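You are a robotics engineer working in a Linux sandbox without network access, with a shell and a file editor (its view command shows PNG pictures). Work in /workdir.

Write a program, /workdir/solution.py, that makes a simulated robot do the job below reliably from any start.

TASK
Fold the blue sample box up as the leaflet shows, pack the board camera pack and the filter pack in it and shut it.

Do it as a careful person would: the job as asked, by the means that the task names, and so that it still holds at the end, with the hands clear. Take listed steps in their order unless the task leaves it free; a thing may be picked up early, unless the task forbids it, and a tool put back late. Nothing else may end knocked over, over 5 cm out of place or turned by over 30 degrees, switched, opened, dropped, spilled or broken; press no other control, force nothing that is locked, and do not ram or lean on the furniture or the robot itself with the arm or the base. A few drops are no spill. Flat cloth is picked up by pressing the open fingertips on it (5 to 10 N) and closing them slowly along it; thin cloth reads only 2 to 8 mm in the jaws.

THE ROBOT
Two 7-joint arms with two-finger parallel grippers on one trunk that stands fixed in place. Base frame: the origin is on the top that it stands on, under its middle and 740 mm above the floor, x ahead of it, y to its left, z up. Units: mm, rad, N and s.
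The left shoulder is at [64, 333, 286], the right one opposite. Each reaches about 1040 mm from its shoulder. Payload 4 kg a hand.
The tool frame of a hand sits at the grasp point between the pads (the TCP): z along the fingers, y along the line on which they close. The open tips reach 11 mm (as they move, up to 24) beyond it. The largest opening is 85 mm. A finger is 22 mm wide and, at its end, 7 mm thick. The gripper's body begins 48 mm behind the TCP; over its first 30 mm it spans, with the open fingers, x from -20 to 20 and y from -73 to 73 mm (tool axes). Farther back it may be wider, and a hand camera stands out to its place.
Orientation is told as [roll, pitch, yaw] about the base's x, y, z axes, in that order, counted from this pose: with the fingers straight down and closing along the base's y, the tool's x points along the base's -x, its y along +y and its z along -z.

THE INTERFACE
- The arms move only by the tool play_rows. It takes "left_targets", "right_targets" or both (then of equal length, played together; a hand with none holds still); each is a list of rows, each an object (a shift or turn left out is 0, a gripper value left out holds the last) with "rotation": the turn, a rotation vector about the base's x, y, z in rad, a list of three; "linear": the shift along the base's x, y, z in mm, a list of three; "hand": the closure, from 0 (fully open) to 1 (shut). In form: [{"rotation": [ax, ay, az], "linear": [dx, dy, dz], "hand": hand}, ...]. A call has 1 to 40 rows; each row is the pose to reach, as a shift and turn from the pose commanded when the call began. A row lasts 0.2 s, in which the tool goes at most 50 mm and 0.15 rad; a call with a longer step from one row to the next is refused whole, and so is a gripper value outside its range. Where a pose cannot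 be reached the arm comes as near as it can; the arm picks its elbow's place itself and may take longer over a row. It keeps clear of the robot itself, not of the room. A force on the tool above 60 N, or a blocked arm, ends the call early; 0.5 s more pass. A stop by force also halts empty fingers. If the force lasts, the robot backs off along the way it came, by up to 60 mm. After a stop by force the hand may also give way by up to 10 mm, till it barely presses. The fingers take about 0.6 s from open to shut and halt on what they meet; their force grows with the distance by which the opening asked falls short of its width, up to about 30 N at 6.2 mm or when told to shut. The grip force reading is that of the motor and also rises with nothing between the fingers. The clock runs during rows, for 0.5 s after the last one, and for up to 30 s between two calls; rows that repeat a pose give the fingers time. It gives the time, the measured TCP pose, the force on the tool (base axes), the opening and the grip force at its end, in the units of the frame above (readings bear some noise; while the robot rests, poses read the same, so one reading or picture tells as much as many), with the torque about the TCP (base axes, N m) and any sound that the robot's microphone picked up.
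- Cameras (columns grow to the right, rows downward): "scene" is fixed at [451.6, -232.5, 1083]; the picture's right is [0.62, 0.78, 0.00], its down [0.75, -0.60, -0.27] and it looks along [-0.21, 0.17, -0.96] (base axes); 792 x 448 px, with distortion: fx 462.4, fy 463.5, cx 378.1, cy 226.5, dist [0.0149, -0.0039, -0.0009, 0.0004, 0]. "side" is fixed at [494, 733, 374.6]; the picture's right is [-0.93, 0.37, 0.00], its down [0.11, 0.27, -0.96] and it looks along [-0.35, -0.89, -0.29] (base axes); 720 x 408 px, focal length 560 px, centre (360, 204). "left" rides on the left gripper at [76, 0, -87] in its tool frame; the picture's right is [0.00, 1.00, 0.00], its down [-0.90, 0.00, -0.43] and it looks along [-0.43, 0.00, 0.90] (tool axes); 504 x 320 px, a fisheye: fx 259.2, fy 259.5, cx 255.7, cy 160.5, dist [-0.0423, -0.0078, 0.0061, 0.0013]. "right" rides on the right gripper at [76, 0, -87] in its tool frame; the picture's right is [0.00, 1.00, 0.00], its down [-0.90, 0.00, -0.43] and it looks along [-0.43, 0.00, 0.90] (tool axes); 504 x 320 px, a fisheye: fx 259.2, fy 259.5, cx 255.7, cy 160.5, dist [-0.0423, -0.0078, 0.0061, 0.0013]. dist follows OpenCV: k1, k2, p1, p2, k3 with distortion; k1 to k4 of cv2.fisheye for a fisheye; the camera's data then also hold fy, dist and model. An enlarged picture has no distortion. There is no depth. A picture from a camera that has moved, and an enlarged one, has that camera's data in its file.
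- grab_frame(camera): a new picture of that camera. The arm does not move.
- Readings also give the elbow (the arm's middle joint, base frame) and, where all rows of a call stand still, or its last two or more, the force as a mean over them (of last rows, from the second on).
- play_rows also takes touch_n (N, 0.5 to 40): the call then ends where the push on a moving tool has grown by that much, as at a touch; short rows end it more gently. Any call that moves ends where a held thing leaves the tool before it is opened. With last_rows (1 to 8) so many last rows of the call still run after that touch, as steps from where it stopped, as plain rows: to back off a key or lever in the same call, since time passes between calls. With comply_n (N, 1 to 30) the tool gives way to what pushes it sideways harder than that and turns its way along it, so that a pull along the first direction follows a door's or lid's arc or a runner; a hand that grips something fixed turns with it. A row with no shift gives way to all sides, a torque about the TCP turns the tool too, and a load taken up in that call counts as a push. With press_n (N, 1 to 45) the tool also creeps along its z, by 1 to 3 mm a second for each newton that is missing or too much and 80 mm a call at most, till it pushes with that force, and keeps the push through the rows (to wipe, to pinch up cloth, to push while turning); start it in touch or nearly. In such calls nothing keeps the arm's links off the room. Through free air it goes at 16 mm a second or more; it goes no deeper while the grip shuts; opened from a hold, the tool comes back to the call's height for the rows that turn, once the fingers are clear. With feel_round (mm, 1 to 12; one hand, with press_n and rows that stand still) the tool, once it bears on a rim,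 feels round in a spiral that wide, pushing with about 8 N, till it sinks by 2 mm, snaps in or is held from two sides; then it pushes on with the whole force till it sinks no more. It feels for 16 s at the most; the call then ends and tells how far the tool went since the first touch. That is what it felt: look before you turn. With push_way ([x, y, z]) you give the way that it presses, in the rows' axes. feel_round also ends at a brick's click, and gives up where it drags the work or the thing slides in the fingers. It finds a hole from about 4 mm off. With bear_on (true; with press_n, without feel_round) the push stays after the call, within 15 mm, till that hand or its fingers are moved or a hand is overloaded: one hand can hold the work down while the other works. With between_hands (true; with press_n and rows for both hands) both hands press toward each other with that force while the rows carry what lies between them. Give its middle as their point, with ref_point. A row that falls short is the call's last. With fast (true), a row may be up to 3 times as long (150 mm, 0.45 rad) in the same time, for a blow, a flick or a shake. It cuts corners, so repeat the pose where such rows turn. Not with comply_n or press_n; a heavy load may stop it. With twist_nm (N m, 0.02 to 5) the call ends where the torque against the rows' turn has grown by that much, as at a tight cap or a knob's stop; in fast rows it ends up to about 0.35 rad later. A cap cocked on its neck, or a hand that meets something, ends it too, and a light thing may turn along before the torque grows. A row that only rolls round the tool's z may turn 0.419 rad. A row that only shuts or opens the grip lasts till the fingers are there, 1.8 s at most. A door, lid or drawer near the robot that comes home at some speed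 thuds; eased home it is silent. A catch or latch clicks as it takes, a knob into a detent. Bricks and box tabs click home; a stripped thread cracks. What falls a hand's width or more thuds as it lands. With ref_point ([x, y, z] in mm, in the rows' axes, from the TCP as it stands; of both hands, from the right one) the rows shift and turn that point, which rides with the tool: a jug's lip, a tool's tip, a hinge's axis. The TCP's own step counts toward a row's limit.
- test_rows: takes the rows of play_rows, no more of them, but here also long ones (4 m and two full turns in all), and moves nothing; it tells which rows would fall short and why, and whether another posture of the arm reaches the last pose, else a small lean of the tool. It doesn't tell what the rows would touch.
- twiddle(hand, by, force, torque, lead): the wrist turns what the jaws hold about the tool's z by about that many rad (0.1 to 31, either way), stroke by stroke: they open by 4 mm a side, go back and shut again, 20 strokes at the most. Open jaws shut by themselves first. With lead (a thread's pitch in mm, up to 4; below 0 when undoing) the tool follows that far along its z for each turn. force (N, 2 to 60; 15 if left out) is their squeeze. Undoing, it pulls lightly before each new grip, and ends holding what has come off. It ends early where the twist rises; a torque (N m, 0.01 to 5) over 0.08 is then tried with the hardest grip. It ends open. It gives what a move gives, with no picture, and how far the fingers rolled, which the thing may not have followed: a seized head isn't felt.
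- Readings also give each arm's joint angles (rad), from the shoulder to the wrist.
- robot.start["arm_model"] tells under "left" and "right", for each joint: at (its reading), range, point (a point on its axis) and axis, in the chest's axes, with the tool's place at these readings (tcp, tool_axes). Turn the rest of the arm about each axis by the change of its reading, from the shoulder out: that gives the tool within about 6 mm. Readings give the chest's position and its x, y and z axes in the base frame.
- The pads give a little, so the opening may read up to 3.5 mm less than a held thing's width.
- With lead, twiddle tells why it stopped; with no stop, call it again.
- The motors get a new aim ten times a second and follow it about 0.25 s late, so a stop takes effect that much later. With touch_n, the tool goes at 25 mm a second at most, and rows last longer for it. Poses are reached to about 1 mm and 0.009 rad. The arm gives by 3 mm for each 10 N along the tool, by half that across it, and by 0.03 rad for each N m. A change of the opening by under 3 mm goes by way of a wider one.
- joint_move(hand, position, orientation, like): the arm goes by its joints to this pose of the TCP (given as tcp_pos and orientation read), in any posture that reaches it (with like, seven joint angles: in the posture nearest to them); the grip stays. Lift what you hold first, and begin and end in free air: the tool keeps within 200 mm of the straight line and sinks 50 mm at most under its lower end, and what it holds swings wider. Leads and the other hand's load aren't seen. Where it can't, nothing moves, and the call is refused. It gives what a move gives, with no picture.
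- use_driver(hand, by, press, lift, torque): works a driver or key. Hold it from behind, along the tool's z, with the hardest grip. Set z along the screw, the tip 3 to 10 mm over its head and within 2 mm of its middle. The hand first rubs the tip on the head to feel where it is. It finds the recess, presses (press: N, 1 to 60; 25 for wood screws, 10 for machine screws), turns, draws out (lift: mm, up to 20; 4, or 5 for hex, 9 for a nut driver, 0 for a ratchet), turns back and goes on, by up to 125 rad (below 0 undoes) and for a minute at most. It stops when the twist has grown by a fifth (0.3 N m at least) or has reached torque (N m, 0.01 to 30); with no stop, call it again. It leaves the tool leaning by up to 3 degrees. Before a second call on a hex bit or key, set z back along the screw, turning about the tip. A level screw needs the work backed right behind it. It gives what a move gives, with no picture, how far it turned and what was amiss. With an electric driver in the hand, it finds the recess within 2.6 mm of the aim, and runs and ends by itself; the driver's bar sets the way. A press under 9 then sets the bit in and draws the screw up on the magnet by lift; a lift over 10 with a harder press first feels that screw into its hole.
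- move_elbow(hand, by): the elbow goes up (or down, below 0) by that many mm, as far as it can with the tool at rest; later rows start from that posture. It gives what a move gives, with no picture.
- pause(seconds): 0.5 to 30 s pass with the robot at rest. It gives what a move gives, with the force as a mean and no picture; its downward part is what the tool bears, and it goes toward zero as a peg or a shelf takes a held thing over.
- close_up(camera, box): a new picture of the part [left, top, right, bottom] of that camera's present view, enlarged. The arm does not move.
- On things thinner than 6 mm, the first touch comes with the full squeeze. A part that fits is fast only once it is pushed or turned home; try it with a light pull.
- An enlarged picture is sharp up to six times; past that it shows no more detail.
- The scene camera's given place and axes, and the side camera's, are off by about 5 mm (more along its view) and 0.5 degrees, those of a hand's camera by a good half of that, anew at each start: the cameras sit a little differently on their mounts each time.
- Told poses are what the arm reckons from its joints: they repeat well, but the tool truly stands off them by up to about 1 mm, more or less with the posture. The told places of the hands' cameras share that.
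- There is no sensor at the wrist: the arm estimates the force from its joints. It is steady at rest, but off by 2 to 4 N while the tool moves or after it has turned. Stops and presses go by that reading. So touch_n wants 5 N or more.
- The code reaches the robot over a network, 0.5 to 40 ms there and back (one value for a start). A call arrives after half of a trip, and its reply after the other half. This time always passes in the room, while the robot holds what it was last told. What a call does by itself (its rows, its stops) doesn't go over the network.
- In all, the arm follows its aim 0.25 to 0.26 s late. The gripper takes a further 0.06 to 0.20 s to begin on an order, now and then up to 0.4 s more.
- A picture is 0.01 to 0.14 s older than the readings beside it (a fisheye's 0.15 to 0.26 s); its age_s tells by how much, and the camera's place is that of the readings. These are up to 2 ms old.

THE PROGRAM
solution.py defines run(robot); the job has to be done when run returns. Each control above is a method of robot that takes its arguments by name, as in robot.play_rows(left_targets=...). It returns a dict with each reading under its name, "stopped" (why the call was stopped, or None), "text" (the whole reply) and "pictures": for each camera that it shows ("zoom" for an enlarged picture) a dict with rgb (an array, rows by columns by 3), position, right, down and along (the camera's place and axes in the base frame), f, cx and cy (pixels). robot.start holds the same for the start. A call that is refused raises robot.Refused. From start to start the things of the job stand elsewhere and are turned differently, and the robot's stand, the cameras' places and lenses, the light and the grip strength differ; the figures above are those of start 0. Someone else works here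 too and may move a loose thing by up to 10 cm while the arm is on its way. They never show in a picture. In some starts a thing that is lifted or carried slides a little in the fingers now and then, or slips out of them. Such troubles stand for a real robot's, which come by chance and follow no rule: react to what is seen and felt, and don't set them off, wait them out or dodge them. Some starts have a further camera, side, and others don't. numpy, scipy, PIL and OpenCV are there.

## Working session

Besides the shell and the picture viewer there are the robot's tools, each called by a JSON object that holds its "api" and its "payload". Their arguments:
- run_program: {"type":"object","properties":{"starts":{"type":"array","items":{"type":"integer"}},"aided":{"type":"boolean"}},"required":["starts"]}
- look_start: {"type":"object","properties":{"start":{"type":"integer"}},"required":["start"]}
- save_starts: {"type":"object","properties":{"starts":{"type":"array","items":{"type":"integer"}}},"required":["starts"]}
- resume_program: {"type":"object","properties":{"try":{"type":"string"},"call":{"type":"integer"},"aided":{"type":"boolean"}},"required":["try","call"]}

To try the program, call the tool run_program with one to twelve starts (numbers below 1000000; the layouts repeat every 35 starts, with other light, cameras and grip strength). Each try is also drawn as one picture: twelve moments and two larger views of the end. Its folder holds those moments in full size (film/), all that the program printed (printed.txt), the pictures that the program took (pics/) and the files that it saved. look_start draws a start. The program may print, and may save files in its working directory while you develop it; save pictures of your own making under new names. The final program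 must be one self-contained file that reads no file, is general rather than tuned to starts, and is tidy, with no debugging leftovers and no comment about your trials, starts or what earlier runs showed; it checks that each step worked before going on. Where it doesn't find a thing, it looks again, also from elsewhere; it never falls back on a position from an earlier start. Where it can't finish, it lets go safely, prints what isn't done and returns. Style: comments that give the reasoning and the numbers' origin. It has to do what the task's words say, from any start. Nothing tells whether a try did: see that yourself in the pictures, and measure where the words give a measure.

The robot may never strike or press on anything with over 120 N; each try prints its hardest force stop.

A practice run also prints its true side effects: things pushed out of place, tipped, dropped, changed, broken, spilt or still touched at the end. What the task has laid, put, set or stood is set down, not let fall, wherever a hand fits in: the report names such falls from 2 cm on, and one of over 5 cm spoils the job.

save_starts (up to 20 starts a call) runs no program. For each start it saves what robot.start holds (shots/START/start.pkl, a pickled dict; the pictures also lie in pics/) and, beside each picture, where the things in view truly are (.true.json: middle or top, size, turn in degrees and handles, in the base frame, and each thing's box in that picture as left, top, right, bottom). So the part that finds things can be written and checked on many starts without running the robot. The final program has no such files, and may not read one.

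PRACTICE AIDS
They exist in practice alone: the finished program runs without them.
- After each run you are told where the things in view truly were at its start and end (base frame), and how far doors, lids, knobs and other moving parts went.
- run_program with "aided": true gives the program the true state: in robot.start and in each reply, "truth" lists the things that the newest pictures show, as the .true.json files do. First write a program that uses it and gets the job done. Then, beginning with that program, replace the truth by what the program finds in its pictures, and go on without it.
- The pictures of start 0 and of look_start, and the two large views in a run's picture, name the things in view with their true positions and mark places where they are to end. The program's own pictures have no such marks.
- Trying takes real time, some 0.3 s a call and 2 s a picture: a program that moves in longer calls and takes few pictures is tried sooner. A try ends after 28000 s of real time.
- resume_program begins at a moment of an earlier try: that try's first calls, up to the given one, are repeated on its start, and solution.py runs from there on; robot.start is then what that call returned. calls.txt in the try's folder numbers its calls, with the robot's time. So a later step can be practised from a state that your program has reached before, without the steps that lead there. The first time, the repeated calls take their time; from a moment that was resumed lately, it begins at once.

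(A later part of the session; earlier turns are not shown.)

```bash
cd /workdir/dev; cat src/1_geo.py src/3_arms.py
```

```text
"""Fold the blue sample box as its leaflet shows, pack the two packs and shut it.

Lengths are in mm, angles in degrees, forces in N.  Most moves are written in the
box frame: origin on the table under the middle of the box's floor, x along its
long side, y toward the lid, z up.  The box is folded with its lid toward the
robot, so the box's +x side (side = +1) is the left arm's and -x the right arm's.

Creased card springs back to about 0.6 of the angle at which it was held for a
few seconds, so whatever has to stand square by itself is first folded to 150.
"""
import time

import cv2
import numpy as np
from scipy.optimize import least_squares, minimize
from scipy.spatial.transform import Rotation

X, Y, Z = np.eye(3)
HAND = {1: "left", -1: "right"}


class Trouble(Exception):
    """A step did not come out as it should."""


# ------------------------------------------------------------------ geometry

def vec(*values):
    return np.array(values, float)


def unit(v):
    return np.asarray(v, float) / np.linalg.norm(v)


def sin(angle):
    return np.sin(np.radians(angle))


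def cos(angle):
    return np.cos(np.radians(angle))


def tan(angle):
    return np.tan(np.radians(angle))


def wrap(angle):
    return (angle + 180) % 360 - 180


def heading(v):
    return np.degrees(np.arctan2(v[1], v[0]))


def rot(axis, angle):
    return Rotation.from_rotvec(axis * np.radians(angle)).as_matrix()


def rotvec(matrix):
    return Rotation.from_matrix(matrix).as_rotvec()


class Place:
    """Where a thing stands on the table: its middle and its turn."""

    def __init__(self, x, y, yaw):
        self.middle = vec(x, y, 0)
        self.yaw = wrap(yaw)
        self.axes = rot(Z, yaw)

    def world(self, points):
        return np.asarray(points, float) @ self.axes.T + self.middle

    def local(self, points):
        return (np.asarray(points, float) - self.middle) @ self.axes

    def numbers(self):
        return vec(self.middle[0], self.middle[1], self.yaw)

    def near(self, other, distance, angle):
        return (np.linalg.norm(self.middle - other.middle) < distance
                and abs(wrap(self.yaw - other.yaw)) < angle)


# ----------------------------------------------------------------- the blank
# The die cut of this kind of box, measured on enlarged pictures.  The card is
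# 3 thick and its creases lie in its middle plane.

HALF_CARD = 1.5
HALF_LENGTH, HALF_DEPTH = 88, 54        # of the floor, to its creases
WALL = 61                               # front and back wall, crease to crease
LID = 104.5
RIM = 64                                # top of a rolled side wall
EAR_CREASE, WING_CREASE = 85, 77


def rectangle(x0, x1, y0, y1):
    return [(x0, y0), (x1, y0), (x1, y1), (x0, y1)]


def mirrored(half):
    return half + [(-x, y) for x, y in reversed(half)]


class Panel:
    """One panel of the blank, with points every 4 mm round its flat outline."""

    def __init__(self, parent, outline, crease, axis):
        self.parent, self.crease, self.axis = parent, vec(*crease, HALF_CARD), axis
        corners = np.array(outline, float)
        turning = np.sign(cv2.contourArea(corners.astype(np.float32), True))
        points, normals = [], []
        for a, b in zip(corners, np.roll(corners, -1, 0)):
            count = max(1, round(np.linalg.norm(b - a) / 4))
            along = unit(b - a)
            for k in range(count):
                points.append([*(a + (b - a) * (k + .5) / count), HALF_CARD])
                normals.append(turning * vec(along[1], -along[0], 0))
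        self.points, self.normals = np.array(points), np.array(normals)


def die_cut():
    ear = [(85, 56.5), (130, 56.5), (134.5, 61), (134.5, 97), (109, 111.5), (85, 113)]
    wing = [(77, 117.5), (100, 127), (109, 135), (115, 143), (128.5, 160), (128.5, 194),
            (77, 212.5)]
    inner = [(156, 51), (214.3, 48.3), (214.3, 38), (217.5, 36), (217.5, 20), (214.3, 18)]
    inner += [(x, -y) for x, y in reversed(inner)]
    front = mirrored([(85.5, -54), (85.5, -115), (10.5, -115), (7.4, -107.6), (3, -105)])
    tuck = mirrored([(72.5, 219.5), (72.5, 256), (67, 269), (54.5, 274)])
    panels = {"floor": Panel(None, rectangle(-88, 88, -54, 54), (0, 0), X),
              "front": Panel("floor", front, (0, -54), -X),
              "back": Panel("floor", rectangle(-85.5, 85.5, 54, 115), (0, 54), X),
              "lid": Panel("back", rectangle(-78.5, 78.5, 115, 219.5), (0, 115), X),
              "tuck": Panel("lid", tuck, (0, 219.5), X)}
    for side in (1, -1):
        for name, parent, outline, crease in (
                ("front ear", "front", [(x, -y) for x, y in ear], EAR_CREASE),
                ("back ear", "back", ear, EAR_CREASE),
                ("wing", "lid", wing, WING_CREASE),
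                ("outer", "floor", rectangle(88, 149.5, -55.3, 55.3), 88),
                ("rim", ("outer", side), rectangle(149.5, 156, -51, 51), 149.5),
                ("inner", ("rim", side), inner, 156)):
            panels[name, side] = Panel(parent, [(side * x, y) for x, y in outline],
                                       (side * crease, 0), -side * Y)
    return panels


PANELS = die_cut()
OUTLINE = np.vstack([panel.points[::3] for panel in PANELS.values()])


def panel_frame(name, folds):
    """Turn and shift that take a panel from the flat blank to its folded place."""
    panel = PANELS[name]
    if panel.parent is None:
        return np.eye(3), np.zeros(3)
    turn, shift = panel_frame(panel.parent, folds)
    own = rot(panel.axis, folds.get(name, 0))
    return turn @ own, turn @ (panel.crease - own @ panel.crease) + shift


def is_steady(name, folds):
    """Whether a panel's place is certain: it lies flat or is locked at 90."""
    if name is None:
        return True
    return folds.get(name, 0) in (0, 90) and is_steady(PANELS[name].parent, folds)


class Pack:
    """A pack and the print on its top: title, dark dot, blue stripe with a logo."""

    WIDTH = 48

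    def __init__(self, name, length, height, ground, dot_y, dot_radius):
        self.name, self.length, self.height = name, length, height
        self.place = None
        x, y = np.meshgrid(np.arange(.25, length, .5) - length / 2, np.arange(-23.75, 24, .5))
        top = np.ones(x.shape + (3,), np.float32) * np.float32(ground)
        top[(abs(y - 14.7) < 2.7) & (abs(x) < .41 * length)] *= .65
        top[np.hypot(x, y - dot_y) < dot_radius] = (55, 55, 55)
        top[y < -11] = (55, 85, 135)
        top[(abs(y + 17.5) < 3.5) & (abs(x) < .24 * length)] = (135, 160, 195)
        inside = np.s_[3:-2:3, 3:-2:3]
        self.points = np.c_[x[inside].ravel(), y[inside].ravel()]
        self.colours = cv2.GaussianBlur(top, (0, 0), 3)[inside].reshape(-1, 3)
        self.yellow = ground[0] > 2 * ground[2]


def the_packs():
    return [Pack("board camera pack", 70, 19, (231, 226, 216), -2, 8),
            Pack("filter pack", 56, 18, (204, 163, 37), 0, 6.3)]


# ------------------------------------------------------------------ the arms

SIDE = {"left": 1, "right": -1}
SHOULDER = {"left": vec(60, 330, 286), "right": vec(60, -330, 286)}
WRIST = 309.5                           # from the wrist's centre to the TCP
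OPEN = 85


def tool(camera_toward, lean_x=0, lean_y=0):
    """Axes of a hand that points down, its wrist leaning toward +x and +y."""
    z = -unit([tan(lean_x), tan(lean_y), 1])
    x = rot(Z, camera_toward) @ X
    x = unit(x - z * (x @ z))
    return np.stack([x, np.cross(z, x), z], 1)


def side_tool(side, camera_toward, lean_out=0, lean_y=0):
    """The same for either side of the box: 0 has the camera outward, -90 to the front."""
    return tool(camera_toward if side > 0 else 180 - camera_toward, side * lean_out, lean_y)


def tip_length(opening):
    """The fingertips swing on 57 mm links: 11 past the TCP when open, 24 when shut."""
    return np.sqrt(57.15 ** 2 - (opening / 2 - 6) ** 2) - 32.83


def closure(opening):
    return float(np.clip(1 - opening / 85.3, 0, 1))


def at_tips(tips, axes, opening):
    """A waypoint (TCP, axes, opening) from the point midway between the fingertips."""
    return np.asarray(tips, float) - axes[:, 2] * tip_length(opening), axes, opening


def backed(waypoint, distance):
    """The waypoint drawn back along the fingers."""
    return waypoint[0] - distance * waypoint[1][:, 2], *waypoint[1:]


def shifted(waypoint, shift):
    return waypoint[0] + shift, *waypoint[1:]


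def turned(waypoint, pivot, turn):
    return pivot + turn @ (waypoint[0] - pivot), turn @ waypoint[1], *waypoint[2:]


def tilt_and_spin(hand, position, axes):
    """A tilt vector and a spin about the vertical (rad) that give these axes.

    The last joint's stop lies where the camera points at the arm's own shoulder,
    so the spin is counted from the opposite way.  The folding poses come close to
    that stop from the arm's outer side, so the count runs 20 degrees farther there.
    """
    normal = np.cross(-Z, axes[:, 2])
    size = np.linalg.norm(normal)
    tilt = normal * np.arctan2(size, -axes[2, 2]) / max(size, 1e-12)
    upright = Rotation.from_rotvec(-tilt).as_matrix() @ axes
    outward = heading(position - WRIST * axes[:, 2] - SHOULDER[hand]) + 20 * SIDE[hand]
    return np.r_[tilt, np.radians(outward + wrap(heading(upright[:, 0]) - outward))]


def between(hand, start, end):
    """How tilt and spin change from one waypoint to the next, keeping off the joint's stop."""
    change = tilt_and_spin(hand, *end[:2]) - tilt_and_spin(hand, *start[:2])
    short = np.radians(wrap(np.degrees(change[3])))
    if abs(short) < .8:
        change[3] = short
    return change


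# Balls round a hand, in its tool frame: fingers, links, palm, camera, its bracket, wrist.
HAND_BALLS = np.array([(0, 35, 0, 18), (0, -35, 0, 18), (0, 42, -60, 28), (0, -42, -60, 28),
                       (0, 0, -110, 40), (76, 0, -95, 30), (-52, 0, -112, 26), (40, 0, -168, 45),
                       (0, 0, -190, 47), (0, 0, -250, 47), (0, 0, -310, 50)], float)
# Posts of the robot itself: the mast's foot, the mast, the two arm bases.
POSTS = [(vec(0, 0, 0), vec(0, 0, 70), 68), (vec(0, 0, 100), vec(-60, 0, 600), 30),
         (vec(60, 330, 0), vec(60, 330, 290), 52), (vec(60, -330, 0), vec(60, -330, 290), 52)]
# A leaflet that stands ahead leans back at 36 degrees from about this far out.
LEAFLET_FOOT = 340


def room(hand, waypoint, leaflet_ahead=False):
    """By how much a pose keeps clear of the robot and of the elbow's limit."""
    position, axes = waypoint[:2]
    wrist = position - WRIST * axes[:, 2]
    balls = position + HAND_BALLS[:, :3] @ axes.T
    # With the elbow fully bent the wrist is 243 from the shoulder.  Far across the
    # middle, the hand would meet the other arm.
    gaps = [np.linalg.norm(wrist - SHOULDER[hand]) - 250, SIDE[hand] * wrist[1] + 260]
    for foot, head, radius in POSTS:
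        share = np.clip((balls - foot) @ (head - foot) / np.sum((head - foot) ** 2), 0, 1)
        distance = np.linalg.norm(balls - foot - share[:, None] * (head - foot), axis=1)
        gaps.append((distance - HAND_BALLS[:, 3]).min() - radius)
    if leaflet_ahead:
        depth = (LEAFLET_FOOT - balls[:, 0]) * cos(36) + balls[:, 2] * sin(36)
        gaps.append((depth - HAND_BALLS[:, 3]).min())
    spin = np.degrees(tilt_and_spin(hand, position, axes)[3])
    gaps.append(168 - abs(wrap(spin - heading(wrist - SHOULDER[hand]))))
    return min(gaps)


class Arms:
    """Moves by waypoints (TCP, axes, opening) in the base frame."""

    LEVEL = np.diag([-1., 1, -1])       # the axes at which the orientation reads zero

    def __init__(self, robot):
        self.robot, self.readings = robot, dict(robot.start)
        self.aim = {hand: self.pose(hand) for hand in SHOULDER}
        self.holds = {}                 # hand: least opening while it still has its thing
        self.pressing = set()
        self.clicks = 0

    def pose(self, hand):
        axes = Rotation.from_euler("xyz", self.readings[hand + "_orientation"]).as_matrix()
        return np.array(self.readings[hand + "_tcp_pos"], float), axes @ self.LEVEL

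    def opening(self, hand):
        return self.readings[hand + "_opening"]

    def force(self, hand):
        return np.array(self.readings[hand + "_ft_force"], float)

    def joints(self, hand):
        return np.degrees(self.readings[hand + "_joint angles"])

    def take(self, reply):
        self.readings.update(reply)
        self.clicks += sum(line.count("click") for line in reply["text"].splitlines()
                           if line.startswith("heard"))
        return reply

    def wait(self, seconds):
        self.take(self.robot.pause(seconds=seconds))
        self.check_holds()

    def reset_posture(self, hand, waypoint):
        """By the joints to a pose ahead of the shoulder, with the elbow up."""
        orientation = Rotation.from_matrix(waypoint[1] @ self.LEVEL).as_euler("xyz")
        try:
            self.take(self.robot.joint_move(hand=hand, position=waypoint[0].tolist(),
                                            orientation=orientation.tolist(),
                                            like=[-.2, .2, 0, 1.8, 0, 1.3, .2]))
        except self.robot.Refused:
            pass                        # it goes on in the posture that it has
        self.aim[hand] = self.pose(hand)

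    def raise_elbow(self, hand):
        try:
            self.take(self.robot.move_elbow(hand=hand, by=200))
        except self.robot.Refused:
            pass                        # it is as high as it gets
        self.aim[hand] = self.pose(hand)

    def check_holds(self):
        for hand, least in list(self.holds.items()):
            if self.opening(hand) < least:
                del self.holds[hand]
                raise Trouble(f"the {hand} hand lost its hold")

    def here(self, hand):
        """The waypoint from which the hand's next rows are counted."""
        if hand in self.pressing:
            self.aim[hand] = self.pose(hand)
        return *self.aim[hand][:2], None

    def rows(self, ways, speed):
        """Cut equally long lists of waypoints into rows of 0.2 s."""
        rows, last = {hand: [] for hand in ways}, {hand: self.here(hand) for hand in ways}
        for ends in zip(*ways.values()):
            ends = dict(zip(ways, ends))
            changes = {hand: between(hand, last[hand], ends[hand]) for hand in ways}
            count = int(np.ceil(max(1, *(
                max(np.linalg.norm(ends[hand][0] - last[hand][0]) / (.2 * speed),
                    np.linalg.norm(changes[hand]) / .135) - 1e-6 for hand in ways))))
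            for hand, end in ends.items():
                start = tilt_and_spin(hand, *last[hand][:2])
                for share in np.arange(1, count + 1) / count:
                    state = start + share * changes[hand]
                    axes = Rotation.from_rotvec(state[:3]).as_matrix() @ tool(np.degrees(state[3]))
                    rows[hand].append((last[hand][0] + share * (end[0] - last[hand][0]), axes, end[2]))
            last = ends
        return rows

    def play(self, rows, options):
        targets = {}
        for hand, own in rows.items():
            position, axes = self.aim[hand][:2]
            targets[hand + "_targets"] = [
                {"linear": (row[0] - position).tolist(), "rotation": rotvec(row[1] @ axes.T).tolist(),
                 **({} if row[2] is None else {"hand": closure(row[2])})} for row in own]
        reply = self.take(self.robot.play_rows(**targets, **options))
        if "press_n" in options:
            self.pressing |= set(rows)
        for hand in SHOULDER:
            if reply["stopped"] or hand + " hand out of reach" in reply["text"] or (
                    hand in rows and "press_n" in options):
                self.aim[hand] = self.pose(hand)
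            elif hand in rows:
                self.aim[hand] = rows[hand][-1]
        return reply

    def ease(self, hand):
        """End a press.  The arm gives 0.3 for each N, so its true aim lay that much deeper."""
        lifted = shifted(self.here(hand), (5 + .35 * np.linalg.norm(self.force(hand))) * Z)
        self.play({hand: [lifted] * 2}, {})
        self.pressing.remove(hand)
        self.aim[hand] = self.pose(hand)

    def move_both(self, ways, speed=200, **options):
        """Play the waypoints.  Returns whether a touch ended them."""
        if "press_n" not in options:
            for hand in self.pressing & set(ways):
                self.ease(hand)
        rows, restarts = self.rows(ways, speed), 0
        first = next(iter(rows))
        while rows[first]:
            part = {hand: own[:40] for hand, own in rows.items()}
            reply = self.play(part, options)
            self.check_holds()
            if not reply["stopped"]:
                rows = {hand: own[40:] for hand, own in rows.items()}
            elif "as much as was asked" in reply["text"]:
                return True
            elif "left the tool" in reply["text"] and restarts < 4:
                # Card that only leant on a finger ends a call this way too: go on from there.
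                restarts += 1
                done = int(reply["text"].split("stopped in row")[1].split()[0])
                rest = {hand: own[max(0, done - 1):] or own[-1:] for hand, own in rows.items()}
                rows = self.rows(rest, 240)
            else:
                raise Trouble(f"a move was stopped: {reply['stopped']}")
        for hand, way in ways.items():
            if "press_n" not in options and np.linalg.norm(self.aim[hand][0] - way[-1][0]) > 12:
                raise Trouble(f"the {hand} hand cannot reach its place")
        return False

    def move(self, hand, *waypoints, **options):
        return self.move_both({hand: waypoints}, **options)

    def shift(self, hand, shift, **options):
        return self.move(hand, shifted(self.here(hand), shift), **options)

    def set_jaws(self, hand, opening):
        self.holds.pop(hand, None)
        self.move(hand, (*self.here(hand)[:2], opening))

    def grasp(self, hand, least, most, what):
        self.set_jaws(hand, 0)
        if not least <= self.opening(hand) <= most:
            raise Trouble(f"the {hand} hand did not get hold of {what}")
        self.holds[hand] = least

    def touch(self, hand, way, what, force=6):
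        if not self.shift(hand, way, touch_n=force):
            raise Trouble(f"the {hand} hand did not feel {what}")

    def press(self, hand, force, way=-Z):
        """Bear down from a touch and stay so while the other hand works."""
        self.move(hand, *[self.here(hand)] * 7, press_n=force, bear_on=True,
                  push_way=unit(way).tolist())
```

```bash
cd /workdir/dev; cat src/2_see.py
```

```text
# -------------------------------------------------------------------- seeing

def sample(image, pixels):
    """The image's values at these pixels; NaN outside of it."""
    flat = np.float32(pixels).reshape(-1, 2)
    padded = np.zeros((-(-len(flat) // 1024) * 1024, 2), np.float32)
    padded[:len(flat)] = flat
    values = cv2.remap(image, padded.reshape(-1, 1024, 2), None, cv2.INTER_LINEAR,
                       borderValue=(np.nan,) * 4)
    values = values.reshape(-1, *image.shape[2:])[:len(flat)]
    return values.reshape(pixels.shape[:-1] + image.shape[2:])


class View:
    """One picture.  mount is the camera's error on its mount: shift, then turn (rad)."""

    def __init__(self, camera, picture, mount):
        self.camera, self.data, self.mount = camera, picture, mount
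        self.position = np.array(picture["position"], float)
        self.axes = np.array([picture[k] for k in ("right", "down", "along")], float).T
        # Table, floor and arms are grey, so the picture's median gives the colour cast.
        rgb = np.float32(picture["rgb"])
        lit = rgb[rgb.sum(2) > 150]
        cast = np.median(lit / lit.mean(1, keepdims=True), 0) if len(lit) else np.ones(3)
        self.rgb = rgb / np.float32(cast)
        soft = cv2.GaussianBlur(self.rgb, (0, 0), .7)
        self.bright = soft.mean(2)
        self.blue = soft[..., 2] - soft[..., 0]
        # (blue - red) / brightness is about 1 on the card, lit or shaded, and 0 on grey.
        self.card = np.clip((self.blue / (self.bright + 10) - .2) / .4, 0, 1)

    def project(self, points, mount=None):
        mount = self.mount if mount is None else mount
        axes = self.axes @ Rotation.from_rotvec(mount[3:]).as_matrix()
        x, y, z = np.moveaxis((points - self.position - self.axes @ mount[:3]) @ axes, -1, 0)
        k = self.data.get("dist")
        if self.data.get("model") == "fisheye":
            r = np.hypot(x, y) + 1e-9
            t = np.minimum(np.arctan2(r, z), 1.4)
            scale = t * np.polyval([*k[::-1], 1], t * t) / r
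            x, y = x * scale, y * scale
        else:
            x, y = (np.clip(v / np.maximum(z, 1), -2, 2) for v in (x, y))
            if k is not None:
                r2 = x * x + y * y
                scale = 1 + r2 * (k[0] + r2 * (k[1] + r2 * k[4]))
                x, y = (x * scale + 2 * k[2] * x * y + k[3] * (r2 + 2 * x * x),
                        y * scale + 2 * k[3] * x * y + k[2] * (r2 + 2 * y * y))
        f = self.data["f"]
        return np.stack([f * x + self.data["cx"], self.data.get("fy", f) * y + self.data["cy"]], -1)


def silhouette(view, place, folds):
    """Points and outward normals (box frame) where steady blue card meets the table."""
    eye = place.local(view.position)
    cover = np.zeros((1200, 1600), np.uint8)
    margin = 300                        # so that card outside of the picture is covered too
    points, normals = [], []
    for name, panel in PANELS.items():
        turn, shift = panel_frame(name, folds)
        face = panel.points @ turn.T + shift
        face += turn[:, 2] * HALF_CARD * np.sign((eye - face[0]) @ turn[:, 2])
        cv2.fillPoly(cover, [np.int32(np.round(view.project(place.world(face)) + margin))], 1)
        if is_steady(name, folds) and abs(unit(eye - face.mean(0)) @ turn[:, 2]) > .2:
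            points.append(face)
            normals.append(panel.normals @ turn.T)
    points, normals = np.vstack(points), np.vstack(normals)
    pixels, ways, scale = edge_in_picture(view, place, points, normals)
    reach = np.maximum(scale[:, None] * vec(4, 8), vec(2.5, 4))
    beyond = pixels[:, None] + ways[:, None] * reach[..., None] + margin
    free = sample(np.float32(cover), beyond).sum(1) < .1
    return points[free], normals[free]


def edge_in_picture(view, place, points, normals):
    """Pixels of edge points, their normals in the picture, and pixels for each mm."""
    pixels = view.project(place.world(points))
    out = view.project(place.world(points + normals)) - pixels
    scale = np.linalg.norm(out, axis=1) + 1e-9
    return pixels, out / scale[:, None], scale


def search_box(views, folds, guess, span, turn_span):
    """Coarse search: the place at which the silhouette has card inside and none outside."""
    step = 10 if span > 60 else 5
    shifts = np.arange(-span, span + 1, step)
    grid = np.stack(np.meshgrid(shifts, shifts, [0]), -1).reshape(-1, 1, 3)
    outlines = []
    for view in views:
        points, normals = silhouette(view, guess, folds)
        every = max(1, len(points) // 90)
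        outlines.append((points[::every], normals[::every]))
    best = (-np.inf, guess)
    for turn in np.arange(-turn_span, turn_span + .1, step / 2):
        place = Place(*guess.middle[:2], guess.yaw + turn)
        score = np.zeros(len(grid))
        for view, (points, normals) in zip(views, outlines):
            inside, outside = (
                sample(view.card, view.project(place.world(points + way * normals) + grid))
                for way in (-step, step))
            score += np.nansum(inside - outside, 1)
        k = score.argmax()
        if score[k] > best[0]:
            best = (score[k], Place(*(place.middle + grid[k, 0])[:2], place.yaw))
    return best[1]


def find_edges(view, place, folds, reach):
    """Where, within reach of each silhouette point, the picture steps from card to table."""
    points, normals = silhouette(view, place, folds)
    pixels, ways, scale = edge_in_picture(view, place, points, normals)
    steps = np.arange(-24, 24.1, .5)
    lines = pixels[:, None] + ways[:, None] * steps[:, None]
    blue, card, bright = (sample(image, lines) for image in (view.blue, view.card, view.bright))
    found = []
    for k in range(len(points)):
        drop = np.nan_to_num(blue[k, :-4] - blue[k, 4:])
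        drop[abs(steps[2:-2]) > np.clip(reach * scale[k], 1.5, 19)] = 0
        i = drop.argmax() + 2
        if not 7 <= i < len(steps) - 7:
            continue
        # The black fingers hide card too: beyond a true edge lies something lighter.
        if card[k, i - 6] > .6 and card[k, i + 6] < .35 and bright[k, i + 6] > .7 * bright[k, i - 6]:
            profile = blue[k, i - 6:i + 7]
            share = (profile - profile[-1]) / (profile[0] - profile[-1] + 1e-6)
            found.append((k, steps[i - 6] + .5 * (np.clip(share, 0, 1).sum() - .5)))
    keep = np.array([k for k, _ in found], int)
    seen = pixels[keep] + ways[keep] * np.array([offset for _, offset in found])[:, None]
    return points[keep], normals[keep], seen, ways[keep]


def fit_box(views, folds, place, known, calibrate=False):
    """Refine the box's place on its edges.  Returns it, how well they fix it, and the mounts.

    known is None or (place, normal) of a wall that is held: the jaws fix the box's
    turn and its place along that normal, which counts as 20 edge points each.
    With calibrate, the cameras' mounts are fitted too, held by their stated
    tolerances (3 mm and 0.3 degrees on a hand, 5 mm and 0.5 degrees when fixed).
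    """
    cameras = sorted({view.camera for view in views}) if calibrate else []
    spread = np.concatenate([vec(3, 3, 3, .005, .005, .005) * (1.7 if name == "scene" else 1)
                             for name in cameras] + [[]])
    values = np.concatenate([place.numbers(), np.zeros(len(spread))])

    def mounts(values):
        return dict(zip(cameras, (values[3:] * spread).reshape(-1, 6)))

    def off_the_jaws(values):
        if known is None:
            return []
        return 20 ** .5 * vec(known[0].local(vec(*values[:2], 0)) @ known[1],
                              100 * np.radians(wrap(values[2] - known[0].yaw)))

    def misses(values, edges):
        place, fitted = Place(*values[:3]), mounts(values)
        return [((view.project(place.world(points), fitted.get(view.camera)) - seen) * ways).sum(1)
                for view, (points, _, seen, ways) in zip(views, edges)]

    for reach, tolerance in ((12, 2), (6, 1), (3, .6)):
        edges = [find_edges(view, Place(*values[:3]), folds, reach) for view in views]
        if sum(len(edge[0]) for edge in edges) < 12:
            return place, 0, {}
        start = values[:3].copy()
        values = least_squares(
            lambda v: np.concatenate(misses(v, edges) + [off_the_jaws(v), v[3:], (v[:3] - start) / 30]),
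            values, loss="cauchy", f_scale=tolerance).x
        for view in views:
            view.mount = mounts(values).get(view.camera, view.mount)
    # Firmness: the number of edge points that hold the place in its least held direction.
    held = np.zeros((3, 3)) if known is None else 20 * np.diag([*abs(known[1][:2]), 1])
    for (points, normals, _, _), miss in zip(edges, misses(values, edges)):
        rows = np.c_[normals[:, :2], np.cross(points, normals)[:, 2] / 100][abs(miss) < 1]
        held += rows.T @ rows
    return Place(*values[:3]), np.linalg.eigvalsh(held)[0], mounts(values)


def print_match(view, pack, z, poses):
    """Correlation of the pack's print with the picture, for rows of (x, y, yaw)."""
    c, s = cos(poses[:, 2:]), sin(poses[:, 2:])
    x, y = pack.points.T
    points = np.stack([poses[:, :1] + c * x - s * y, poses[:, 1:2] + s * x + c * y,
                       np.full((len(poses), len(x)), float(z))], -1)
    seen = sample(view.rgb, view.project(points))
    yellow = seen[..., 0].mean(1) > 1.35 * seen[..., 2].mean(1)
    seen, model = seen - seen.mean(1, keepdims=True), pack.colours - pack.colours.mean(0)
    match = (seen * model).sum((1, 2)) / np.sqrt(((seen ** 2).sum((1, 2)) + 1) * (model ** 2).sum())
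    return np.where(yellow == pack.yellow, np.nan_to_num(match), 0)


def find_pack(view, pack, z, xs, ys):
    """The pack with its top at height z within these ranges, and how well its print matches."""
    step = 1.5
    x, y = np.meshgrid(np.arange(*xs, step), np.arange(*ys, step))
    plane = sample(view.bright, view.project(np.stack([x, y, np.full(x.shape, float(z))], -1)))
    plane = np.nan_to_num(plane)
    # Every dark spot of about the dot's size is tried in all turns.
    spot = cv2.GaussianBlur(plane, (0, 0), 7) - cv2.GaussianBlur(plane, (0, 0), 2.5)
    peaks = np.flatnonzero((spot == cv2.dilate(spot, np.ones((7, 7)))) & (spot > 4) & (plane > 0))
    peaks = peaks[np.argsort(-spot.flat[peaks])[:150]]
    if not len(peaks):
        return None, 0
    poses = np.array([(x.flat[k], y.flat[k], yaw) for k in peaks for yaw in range(0, 360, 15)])
    best = (None, 0)
    for k in np.argsort(-print_match(view, pack, z, poses))[:3]:
        fit = minimize(lambda pose: -print_match(view, pack, z, pose[None])[0], poses[k],
                       method="Nelder-Mead",
                       options={"initial_simplex": poses[k] + np.r_[[[0, 0, 0]], np.diag([2, 2, 6])],
                                "xatol": .1, "fatol": 1e-4})
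        if -fit.fun > best[1]:
            best = (Place(*fit.x), -fit.fun)
    return best
```

```bash
cd /workdir/dev; cat src/4_job.py
```

```text
# ------------------------------------------------------------------- the job

def behind(crease, flat, angle, length, overlap, axes):
    """Shut fingertips that hold a flap at this angle from behind.

    flat is the way from the crease in which the flap lay.  The finger meets the
    flap's edge overlap above its tip or, past upright, its face that far from the edge.
    """
    along = flat * cos(angle) + Z * sin(angle)
    outward = flat * sin(angle) - Z * cos(angle)
    corner = axes[:, :2] @ (np.sign(np.round(flat @ axes[:, :2], 3)) * (11, 7))
    half = flat * (corner @ flat) + Z * corner[2]
    up = -axes[:, 2]
    contact = length * along - overlap * up if up @ outward < 0 else (length - overlap) * along
    return crease + HALF_CARD * outward + half + contact


def finger_offset(normal, axes):
    """From a flap's middle plane to the middle of the shut fingertips that lean on it."""
    return HALF_CARD + 11 * abs(normal @ axes[:, 0]) + 7 * abs(normal @ axes[:, 1])


def interpolate(table, key):
    return [np.interp(key, table[:, 0], column) for column in table.T[1:]]


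# How a shut hand pushes ears and wings round their upright creases while its links and
# camera keep clear of the walls and the lid.  Columns: flap's angle, distance from
# the crease, height of the tips, camera toward, lean outward, lean toward the lid.
EAR_PUSH = {1: np.array([(-16, 48, 30, 0, 30, -35), (20, 46, 28, 0, 28, -33),
                         (60, 40, 20, -30, 20, -27), (100, 36, 15, -60, 12, -22),
                         (160, 36, 15, -90, 8, -22)], float),
            -1: np.array([(-16, 38, 28, 0, 0, -8), (40, 38, 28, -30, 0, -6),
                          (100, 36, 28, -70, 3, -5), (160, 36, 28, -90, 5, -5)], float)}
WING_PUSH = np.array([(20, 44, 54, 0, 14, -3), (50, 42, 50, 0, 24, -12), (90, 38, 40, 0, 28, -22),
                      (120, 34, 34, -20, 20, -28), (170, 34, 34, -30, 12, -28)], float)

BACK_CREASE = vec(0, HALF_DEPTH, HALF_CARD)
FRONT_CREASE = vec(0, -HALF_DEPTH, HALF_CARD)


def tuck_crease(rise, back=91):
    """The tuck's crease when the lid rises from the back wall at this angle (0 is shut)."""
    return BACK_CREASE + rot(X, back - 90) @ vec(0, 0, WALL) + LID * vec(0, -cos(rise), sin(rise))


def astride(rise, tuck, lean, opening):
    """Fingertips with the back one on the lid and the front one on the tuck, and their axes."""
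    to_lid = 90 - rise - lean
    to_tuck = 180 - tuck - to_lid
    leaning = rot(X, lean)
    corner = tuck_crease(rise) + rot(X, (to_lid - to_tuck) / 2) @ leaning @ Z * (
        HALF_CARD / sin((to_lid + to_tuck) / 2))
    depth = opening / (tan(to_lid) + tan(to_tuck))
    return corner + leaning @ vec(0, depth * tan(to_lid) - opening / 2, -depth), leaning @ tool(180)


# The flat blank rubs on the table evenly: its centre of friction and radius of gyration.
FRICTION_CENTRE, GYRATION = vec(0, 55, 0), 135
FLAT_PLACE = Place(210, 0, 90)          # where both hands reach the front wall
WALL_PLACE = Place(230, 0, 90)          # a finger fits between the front wall and a leaflet ahead
WORK_PLACE = Place(250, 0, 90)          # the upright lid clears the mast, the floor the table's edge


def waiting_pose(hand, x, y):
    """Leaning out keeps the upper arm off the vertical, where the shoulder would swing round."""
    return vec(x, SIDE[hand] * y, 245), tool(0, 10), OPEN


class Job:
    def __init__(self, robot):
        self.robot, self.arms = robot, Arms(robot)
        self.mounts = {camera: np.zeros(6) for camera in ("scene", "left", "right")}
        self.packs = the_packs()
        self.box = None
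        self.folds = {}                 # the angles at which the panels are expected to stand
        self.walls_held = {}            # hand: the normal of the wall that it took last
        self.leaflet_ahead = False

    # ---- small moves

    def on_box(self, tips, axes, opening=0):
        """A waypoint from fingertips and axes in the box frame."""
        return at_tips(self.box.world(tips), self.box.axes @ axes, opening)

    def rest(self, *hands):
        self.wait_at({hand: waiting_pose(hand, 360, 420) for hand in hands})

    def hover(self, *hands):
        """Ahead of the upright lid, with the whole tray in the camera's view."""
        self.wait_at({hand: waiting_pose(hand, 320, 150) for hand in hands})

    def wait_at(self, poses):
        """Go to these poses, and take the chance to bring the elbows back up.

        An elbow drifts from move to move till a joint meets its stop.  When it is up,
        the third joint reads zero; the second is negative if the shoulder has swung round.
        """
        arms = self.arms
        ways = {hand: [pose] for hand, pose in poses.items()
                if np.linalg.norm(arms.here(hand)[0] - pose[0]) > 3}
        if ways:
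            arms.move_both(ways, speed=240)
        for hand, pose in poses.items():
            joints = arms.joints(hand)
            if joints[1] < 0 or abs(joints[2]) > 100:
                arms.move(hand, waiting_pose(hand, 400, 420), speed=240)
                arms.reset_posture(hand, waiting_pose(hand, 400, 420))
                arms.move(hand, pose, speed=240)
            elif abs(joints[2]) > 30:
                arms.raise_elbow(hand)

    def rise(self, hand, height):
        """Straight up to this height of the TCP, if it is lower."""
        lack = height - self.arms.here(hand)[0][2]
        if lack > 0:
            self.arms.shift(hand, lack * Z)

    def let_go(self, hand, opening=35, distance=80):
        self.arms.set_jaws(hand, opening)
        self.arms.move(hand, backed(self.arms.here(hand), distance))

    def grasp_wall(self, hand, normal):
        """Single card reads 3 in the jaws, a rolled side wall 9 to 10."""
        least, most = (7, 13) if normal[0] else (1.5, 6)
        self.arms.grasp(hand, least, most, "a wall of the box")
        self.walls_held[hand] = normal

    def pin(self, hand, tips, axes, force, *before):
        """Hold the card down with shut fingertips."""
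        self.arms.move(hand, *before, self.on_box(vec(*tips) + 8 * Z, axes))
        self.arms.touch(hand, -18 * Z, "the card")
        self.arms.press(hand, force)

    def carry(self, hand, goal, speed=100):
        """Slide the box, which this hand holds by a wall, to another place."""
        start, held = self.box, self.arms.here(hand)
        turn = wrap(goal.yaw - start.yaw)
        way = [shifted(turned(held, start.middle, rot(Z, share * turn)),
                       share * (goal.middle - start.middle))
               for share in np.linspace(0, 1, 2 + int(abs(turn) / 10))[1:]]
        self.arms.move(hand, *way, speed=speed)
        self.box = goal

    # ---- looking

    def look(self, *cameras):
        time.sleep(.3)                  # a hand camera's picture is up to 0.26 s old
        return [View(camera, self.arms.take(self.robot.grab_frame(camera=camera))["pictures"][camera],
                     self.mounts[camera]) for camera in cameras]

    def locate(self, views, calibrate=False):
        """Find the box in these views: first close to where it should be, then farther off."""
        walls = [normal for hand, normal in self.walls_held.items() if hand in self.arms.holds]
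        known = (self.box, walls[0]) if walls else None
        for span, turn_span in ((15, 5), (120, 30)):
            guess = search_box(views, self.folds, self.box, span, 0 if walls else turn_span)
            place, firmness, mounts = fit_box(views, self.folds, guess, known, calibrate)
            if firmness > 10:
                self.box = place
                self.mounts.update(mounts)
                return True
        return False

    def measure(self, *hands):
        """Measure the box's place from these free hands, and from elsewhere if need be."""
        self.hover(*hands)
        views = self.look(*hands)
        if self.locate(views):
            return
        hand = hands[0]
        side = SIDE[hand]
        self.arms.move(hand, (vec(320, side * 230, 260), tool(side * 50, 5, side * 12), OPEN))
        views += self.look(hand, "scene")
        self.hover(hand)
        if not self.locate(views):
            raise Trouble("the box is not to be seen")

    def take_posture(self):
        """Up from wherever the hands stand, then to a posture with the elbows up."""
        arms = self.arms
        arms.move_both({hand: [(vec(*arms.here(hand)[0][:2], 370), arms.here(hand)[1], OPEN)]
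                        for hand in SHOULDER})
        for hand in sorted(SHOULDER, key=lambda hand: -abs(arms.here(hand)[0][1])):
            arms.reset_posture(hand, shifted(waiting_pose(hand, 400, 420), 100 * Z))
        self.rest(*SHOULDER)

    def survey(self):
        """Find the blank and the packs, and fit the cameras' mounts on the blank's outline."""
        views = self.look("scene", "left", "right")
        self.hover(*SHOULDER)
        views += self.look("left", "right")
        for chosen in (views[:1], views):
            self.box = search_box(chosen, {}, Place(170, 0, 0), 280, 180)
            if self.locate(views, calibrate=True):
                break
        else:
            raise Trouble("the blank is not to be seen")
        # The leaflet stands beyond the blank's lid.
        self.leaflet_ahead = self.box.yaw < 0
        for pack in self.packs:
            self.seek(pack, views)

    def calibrate(self):
        """Two views from each hand, a quarter turn apart, tell its camera's mount from the box's place."""
        arms = self.arms
        arms.move_both({hand: [(vec(280, side * 170, 210), tool(side * 90, 10), OPEN)]
                        for side, hand in HAND.items()})
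        views = self.look("left", "right")
        arms.move_both({hand: [(vec(280, side * 110, 180), tool(0, 5), OPEN)]
                        for side, hand in HAND.items()})
        views += self.look("left", "right")
        if not self.locate(views, calibrate=True):
            raise Trouble("the blank is not to be seen")

    def spot(self, pack, views, z=0, xs=(-120, 480), ys=(-760, 760)):
        """Whether the pack shows in these views; other things match its print by under 0.78."""
        found = [find_pack(view, pack, z + pack.height, xs, ys) for view in views]
        place, match = max(found, key=lambda item: item[1])
        if match > .82:
            pack.place = place
        return match > .82

    def seek(self, pack, views=()):
        """Look for the pack in these views, then from one place after another."""
        if views and self.spot(pack, views):
            return
        self.rest(*SHOULDER)
        if self.spot(pack, self.look("scene", "left", "right")):
            return
        for position, toward, lean in (((240, 170, 270), 0, 10), ((260, 540, 270), 0, 10),
                                       ((300, 330, 270), -60, 0)):
            self.arms.move_both({hand: [(vec(*position) * vec(1, side, 1), tool(side * toward, lean), OPEN)]
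                                 for side, hand in HAND.items()})
            if self.spot(pack, self.look("left", "right", "scene")):
                self.rest(*SHOULDER)
                return
        raise Trouble(f"the {pack.name} is not to be seen")

    # ---- the packs

    def pack_grip(self, pack, place, quarter, lean, z=0):
        """The grip on a pack, the wrist leaning along its long (quarter 0, 2) or short side."""
        axes = rot(Z, place.yaw + 90 * quarter) @ tool(0, lean)
        width = pack.length if quarter % 2 else pack.WIDTH
        # The lower corner of the fingertips stays 3 over the ground, the pads' middle on the pack's.
        tips = place.middle + (z + 3 + 11 * sin(lean)) * Z + axes[:, 2] * vec(6, 6, 0)
        return at_tips(tips, axes, width)[0], axes, min(OPEN, width + 30)

    def carrying_way(self, hand, pack, goal, quarter, lean):
        """Low over the table, first out from between the robot's posts, then across."""
        start = pack.place
        corner = vec(max(start.middle[0], goal.middle[0]), start.middle[1], 0)
        grips = [self.pack_grip(pack, place, quarter, lean) for place in (start, goal)]
        turn = np.degrees(between(hand, *grips)[3])
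        turn += wrap(goal.yaw - start.yaw - turn)
        way = []
        for share in np.linspace(0, 1, 13):
            middle = [np.interp(share, (0, .5, 1), values)
                      for values in zip(start.middle, corner, goal.middle)]
            place = Place(*middle[:2], start.yaw + share * turn)
            way.append((*self.pack_grip(pack, place, quarter, lean, 14)[:2], None))
        return way

    def plan_pick(self, pack, goals, grips, failed):
        """The hand, grip and goal with most room on the way; a goal is (middle, hand's heading)."""
        plans = []
        for hand in SHOULDER:
            for quarter, lean in grips:
                if (hand, quarter, lean) in failed:
                    continue
                grip = self.pack_grip(pack, pack.place, quarter, lean)
                for rank, middle in enumerate(goals):
                    # It ends with its long side along x.
                    for toward in ((90, -90) if quarter % 2 else (0,)):
                        goal = Place(*middle, toward - 90 * quarter)
                        way = self.carrying_way(hand, pack, goal, quarter, lean)
                        gap = min(room(hand, waypoint, self.leaflet_ahead)
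                                  for waypoint in [grip, backed(grip, 110)] + way)
                        if gap > 5:
                            score = min(gap, 30) - lean / 2 - 10 * rank - 5 * (quarter % 2)
                            plans.append((score, hand, quarter, lean, goal))
        return max(plans, key=lambda plan: plan[0])[1:] if plans else None

    def pick(self, hand, pack, quarter, lean):
        """Look at the pack from just above, and take it if it still lies there."""
        arms, planned = self.arms, pack.place
        above = backed(self.pack_grip(pack, planned, quarter, lean), 110)
        arms.move(hand, (vec(max(above[0][0], 240), above[0][1], 240), *above[1:]), above)
        x, y = planned.middle[:2]
        if not self.spot(pack, self.look(hand), 0, (x - 130, x + 130), (y - 130, y + 130)):
            pack.place = None
            raise Trouble(f"the {pack.name} is no longer there")
        if not pack.place.near(planned, 25, 15):
            raise Trouble(f"the {pack.name} has been moved")
        grip = self.pack_grip(pack, pack.place, quarter, lean)
        arms.move(hand, backed(grip, 35))
        if arms.move(hand, grip, touch_n=8) and np.linalg.norm(arms.here(hand)[0] - grip[0]) > 5:
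            raise Trouble(f"a finger met the {pack.name}")
        width = pack.length if quarter % 2 else pack.WIDTH
        arms.grasp(hand, width - 6, width + 3, "the " + pack.name)

    def set_down(self, hand, depth, gap):
        """Lower a held pack till it stands, and open by so much."""
        self.arms.touch(hand, -depth * Z, "the pack stand", force=5)
        self.arms.set_jaws(hand, min(OPEN, self.arms.opening(hand) + gap))

    def withdraw(self, hand):
        """Let go of whatever the hand has, and go up and away."""
        if hand in self.arms.holds:
            self.arms.set_jaws(hand, min(OPEN, self.arms.opening(hand) + 25))
        position = self.arms.here(hand)[0]
        if position[2] < 200:
            self.arms.move(hand, backed(self.arms.here(hand), 70))
            self.rise(hand, 240)
        self.rest(hand)

    def in_the_way(self, pack):
        """Whether it lies where the blank, its flaps or the hands will pass."""
        x, y = pack.place.middle[:2]
        near_blank = np.linalg.norm(self.box.world(OUTLINE) - pack.place.middle, axis=1).min() < 45
        return near_blank or abs(y) < (355 if x > 130 else 290)

    def free_spots(self, pack):
        """Places beside the work, clear of the blank and of the other pack, nearest first."""
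        things = [self.box.world(OUTLINE)] + [other.place.middle[None] for other in self.packs
                                              if other is not pack and other.place]
        gaps = [50, 100]
        spots = [(x, side * y) for side in (1, -1) for x, y in ((245, 372), (170, 400), (245, 470))
                 if y < 420 or side * pack.place.middle[1] > 420 or side * self.box.middle[1] > 100]
        spots = [spot for spot in spots
                 if all(np.linalg.norm(thing[:, :2] - spot, axis=1).min() > gap
                        for thing, gap in zip(things, gaps))]
        spots.sort(key=lambda spot: np.linalg.norm(pack.place.middle[:2] - spot) + 150 * (spot[0] < 200))
        # If only the far hand can take it, that hand brings it to where the near one can.
        return spots[:3] + [(270, np.sign(pack.place.middle[1]) * 235)]

    def put_aside(self, pack):
        """Set a pack down beside the work, turned so that it can be taken for the box."""
        failed = []
        grips = [(quarter, lean) for quarter in range(4) for lean in (10, 20, 30, 40)]
        for _ in range(5):
            if pack.place is None:
                self.seek(pack)
            plan = self.plan_pick(pack, self.free_spots(pack), grips, failed)
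            if plan is None:
                break
            hand, quarter, lean, goal = plan
            self.rest(*SHOULDER)
            try:
                self.pick(hand, pack, quarter, lean)
                way, pack.place = self.carrying_way(hand, pack, goal, quarter, lean), None
                self.arms.move(hand, *way, speed=150)
                self.set_down(hand, 22, 25)
                pack.place = goal
                return
            except Trouble as trouble:
                print("Trying again:", trouble)
                if "cannot reach" in str(trouble):
                    failed.append((hand, quarter, lean))
            finally:
                self.withdraw(hand)
        raise Trouble(f"the {pack.name} could not be put aside")

    def clear_table(self):
        for pack in self.packs:
            for _ in range(3):
                if self.in_the_way(pack):
                    self.put_aside(pack)

    # ---- bringing the flat blank between the arms

    def plan_drag(self, shift):
        """Where two open fingertips can press on one panel and go most of this way."""
        plans = []
        seats = [(0, 0, 90, 0), (0, 167, 90, 0), (0, 85, 90, 5), (0, 247, 90, 10), (0, -80, 90, 15)]
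        seats += [(side * x, 0, 0, 10) for side in (1, -1) for x in (119, 185)]
        for x, y, across, cost in seats:
            for hand in SHOULDER:
                for toward in (across, across + 180):
                    for lean in (0, 15, 30):
                        # The finger's corner that bears on the card is to be on the seat.
                        axes = rot(Z, toward) @ tool(0, lean)
                        tips = vec(x, y, 3) - (11 * axes[:, 0] if lean else 0)
                        start = self.on_box(tips, axes, 70)
                        gaps = np.minimum.accumulate([
                            room(hand, shifted(start, share * shift), self.leaflet_ahead)
                            for share in np.linspace(0, 1, 11)])
                        steps = int((gaps > 8).sum()) - 1
                        if steps > 1 and all(self.can_enter(hand, shifted(start, share * shift))
                                             for share in (0, steps / 10)):
                            score = 20 * steps + min(gaps[steps], 30) - cost - lean / 3
                            plans.append((score, hand, start, shift * steps / 10))
        if not plans:
            raise Trouble("no hand reaches the blank")
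        return max(plans, key=lambda plan: plan[0])[1:]

    def entry(self, waypoint):
        """The way from the free room ahead of the robot down to 50 over a waypoint on the table."""
        above = shifted(waypoint, 50 * Z)
        outside = vec(np.clip(above[0][0], 220, 320), above[0][1], 200)
        return [shifted(above, share * (outside - above[0])) for share in np.linspace(1, 0, 5)]

    def can_enter(self, hand, waypoint):
        return all(room(hand, pose, self.leaflet_ahead) > 5 for pose in self.entry(waypoint))

    def approach(self, hand, waypoint):
        self.rest(HAND[-SIDE[hand]])
        self.arms.move(hand, *self.entry(waypoint), shifted(waypoint, 8 * Z))
        self.arms.touch(hand, -18 * Z, "the table", force=5)

    def drag(self, shift):
        """Card follows pressing fingertips by about five sixths of their way."""
        shift = shift * min(1, 170 / np.linalg.norm(shift))
        hand, start, stroke = self.plan_drag(shift * 1.2)
        arms, pressing = self.arms, {"press_n": 14, "push_way": [0, 0, -1]}
        self.approach(hand, start)
        arms.move(hand, *[arms.here(hand)] * 3, **pressing)
        arms.shift(hand, stroke, speed=120, **pressing)
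        self.box = Place(*(self.box.middle + stroke / 1.2)[:2], self.box.yaw)
        self.leave_table(hand)

    def leave_table(self, hand):
        self.arms.move(hand, *self.entry(self.arms.here(hand))[::-1])

    def plan_turn(self, angle):
        """The push on an edge that turns the blank farthest toward this angle, or None.

        A push turns it about a point on the far side of its centre of friction,
        at the squared radius of gyration over the push's lever.
        """
        edges = [(vec(side * 190, end * 49.5, 0), -end * Y) for side in (1, -1) for end in (1, -1)]
        edges += [(vec(side * x, y, 0), -side * X) for side in (1, -1)
                  for x, y in ((72.5, 242), (134.5, -80), (128.5, 177))]
        outline = self.box.world(OUTLINE)
        limit = max(LEAFLET_FOOT - 10, outline[:, 0].max() + 3) if self.leaflet_ahead else np.inf
        plans = []
        for point, inward in edges:
            lever = np.cross(point - FRICTION_CENTRE, inward)[2]
            if lever * angle < 0:
                continue
            pivot = self.box.world(FRICTION_CENTRE + np.cross(Z, inward) * GYRATION ** 2 / lever)
            for hand in SHOULDER:
                for quarter in range(4):
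                    axes = tool(heading(inward) + 90 * quarter)
                    contact = self.on_box(point - inward * (7 if quarter % 2 else 11), axes)
                    way = [shifted(contact, -14 * self.box.axes @ inward)]
                    if not self.can_enter(hand, way[0]):
                        continue
                    for step in range(0, int(min(abs(angle), 70)) + 1, 5):
                        turn = rot(Z, np.sign(angle) * step)
                        waypoint = turned(contact, pivot, turn)
                        centre = pivot + turn @ (self.box.world(FRICTION_CENTRE) - pivot)
                        swept = pivot + (outline - pivot) @ turn.T
                        if (room(hand, waypoint, self.leaflet_ahead) < 8
                                or not self.can_enter(hand, waypoint) or swept[:, 0].max() > limit
                                or centre[0] < 20 or abs(centre[1]) > 230
                                or any(np.linalg.norm(swept - pack.place.middle, axis=1).min() < 50
                                       for pack in self.packs if pack.place)):
                            break
                        way.append(waypoint)
                    turned_by = 5 * (len(way) - 2)
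                    if turned_by >= 20:
                        turn = rot(Z, np.sign(angle) * turned_by)
                        after = Place(*(pivot + turn @ (self.box.middle - pivot))[:2],
                                      self.box.yaw + np.sign(angle) * turned_by)
                        plans.append((turned_by + abs(lever) / 20, hand, way, after))
        return max(plans, key=lambda plan: plan[0])[1:] if plans else None

    def push(self, hand, way, after):
        """The card is 3 thick, so the fingertips have to stay on the table as they push."""
        self.approach(hand, way[0])
        lowered = self.arms.here(hand)[0] - way[0][0]
        self.arms.move(hand, *[shifted(waypoint, lowered * Z) for waypoint in way[1:]], speed=80,
                       press_n=6, push_way=[0, 0, -1])
        self.arms.shift(hand, unit(way[-2][0] - way[-1][0]) * 5 + 3 * Z)
        self.box = after
        self.leave_table(hand)

    def next_flat_move(self):
        """The next drag or push as (method, arguments), or None when the blank lies right."""
        angle = wrap(90 - self.box.yaw)
        shift = FLAT_PLACE.middle - self.box.middle
        if self.leaflet_ahead:
            shift[0] = min(shift[0], LEAFLET_FOOT - 28 - self.box.world(OUTLINE)[:, 0].max())
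        if abs(angle) < 21:
            return (self.drag, [shift]) if np.linalg.norm(shift) > 22 else None
        plan = self.plan_turn(angle)
        if plan:
            return self.push, plan
        # No push has room: bring it to where it can spin, 240 being its radius.
        centre = self.box.world(FRICTION_CENTRE)
        if self.leaflet_ahead:
            shift = vec(LEAFLET_FOOT - 265, np.clip(centre[1], -60, 60), 0) - centre
        if np.linalg.norm(shift) < 20:
            shift = vec(0, -np.sign(centre[1]) * 100, 0)
        return self.drag, [shift]

    def square_up(self):
        """Drag and turn the flat blank till it lies between the arms, its lid toward the robot."""
        for _ in range(14):
            move = self.next_flat_move()
            if move is None:
                self.calibrate()
                if self.next_flat_move() is None:
                    return
                continue
            move[0](*move[1])
            self.measure(*SHOULDER)
        raise Trouble("the blank could not be brought between the arms")
```

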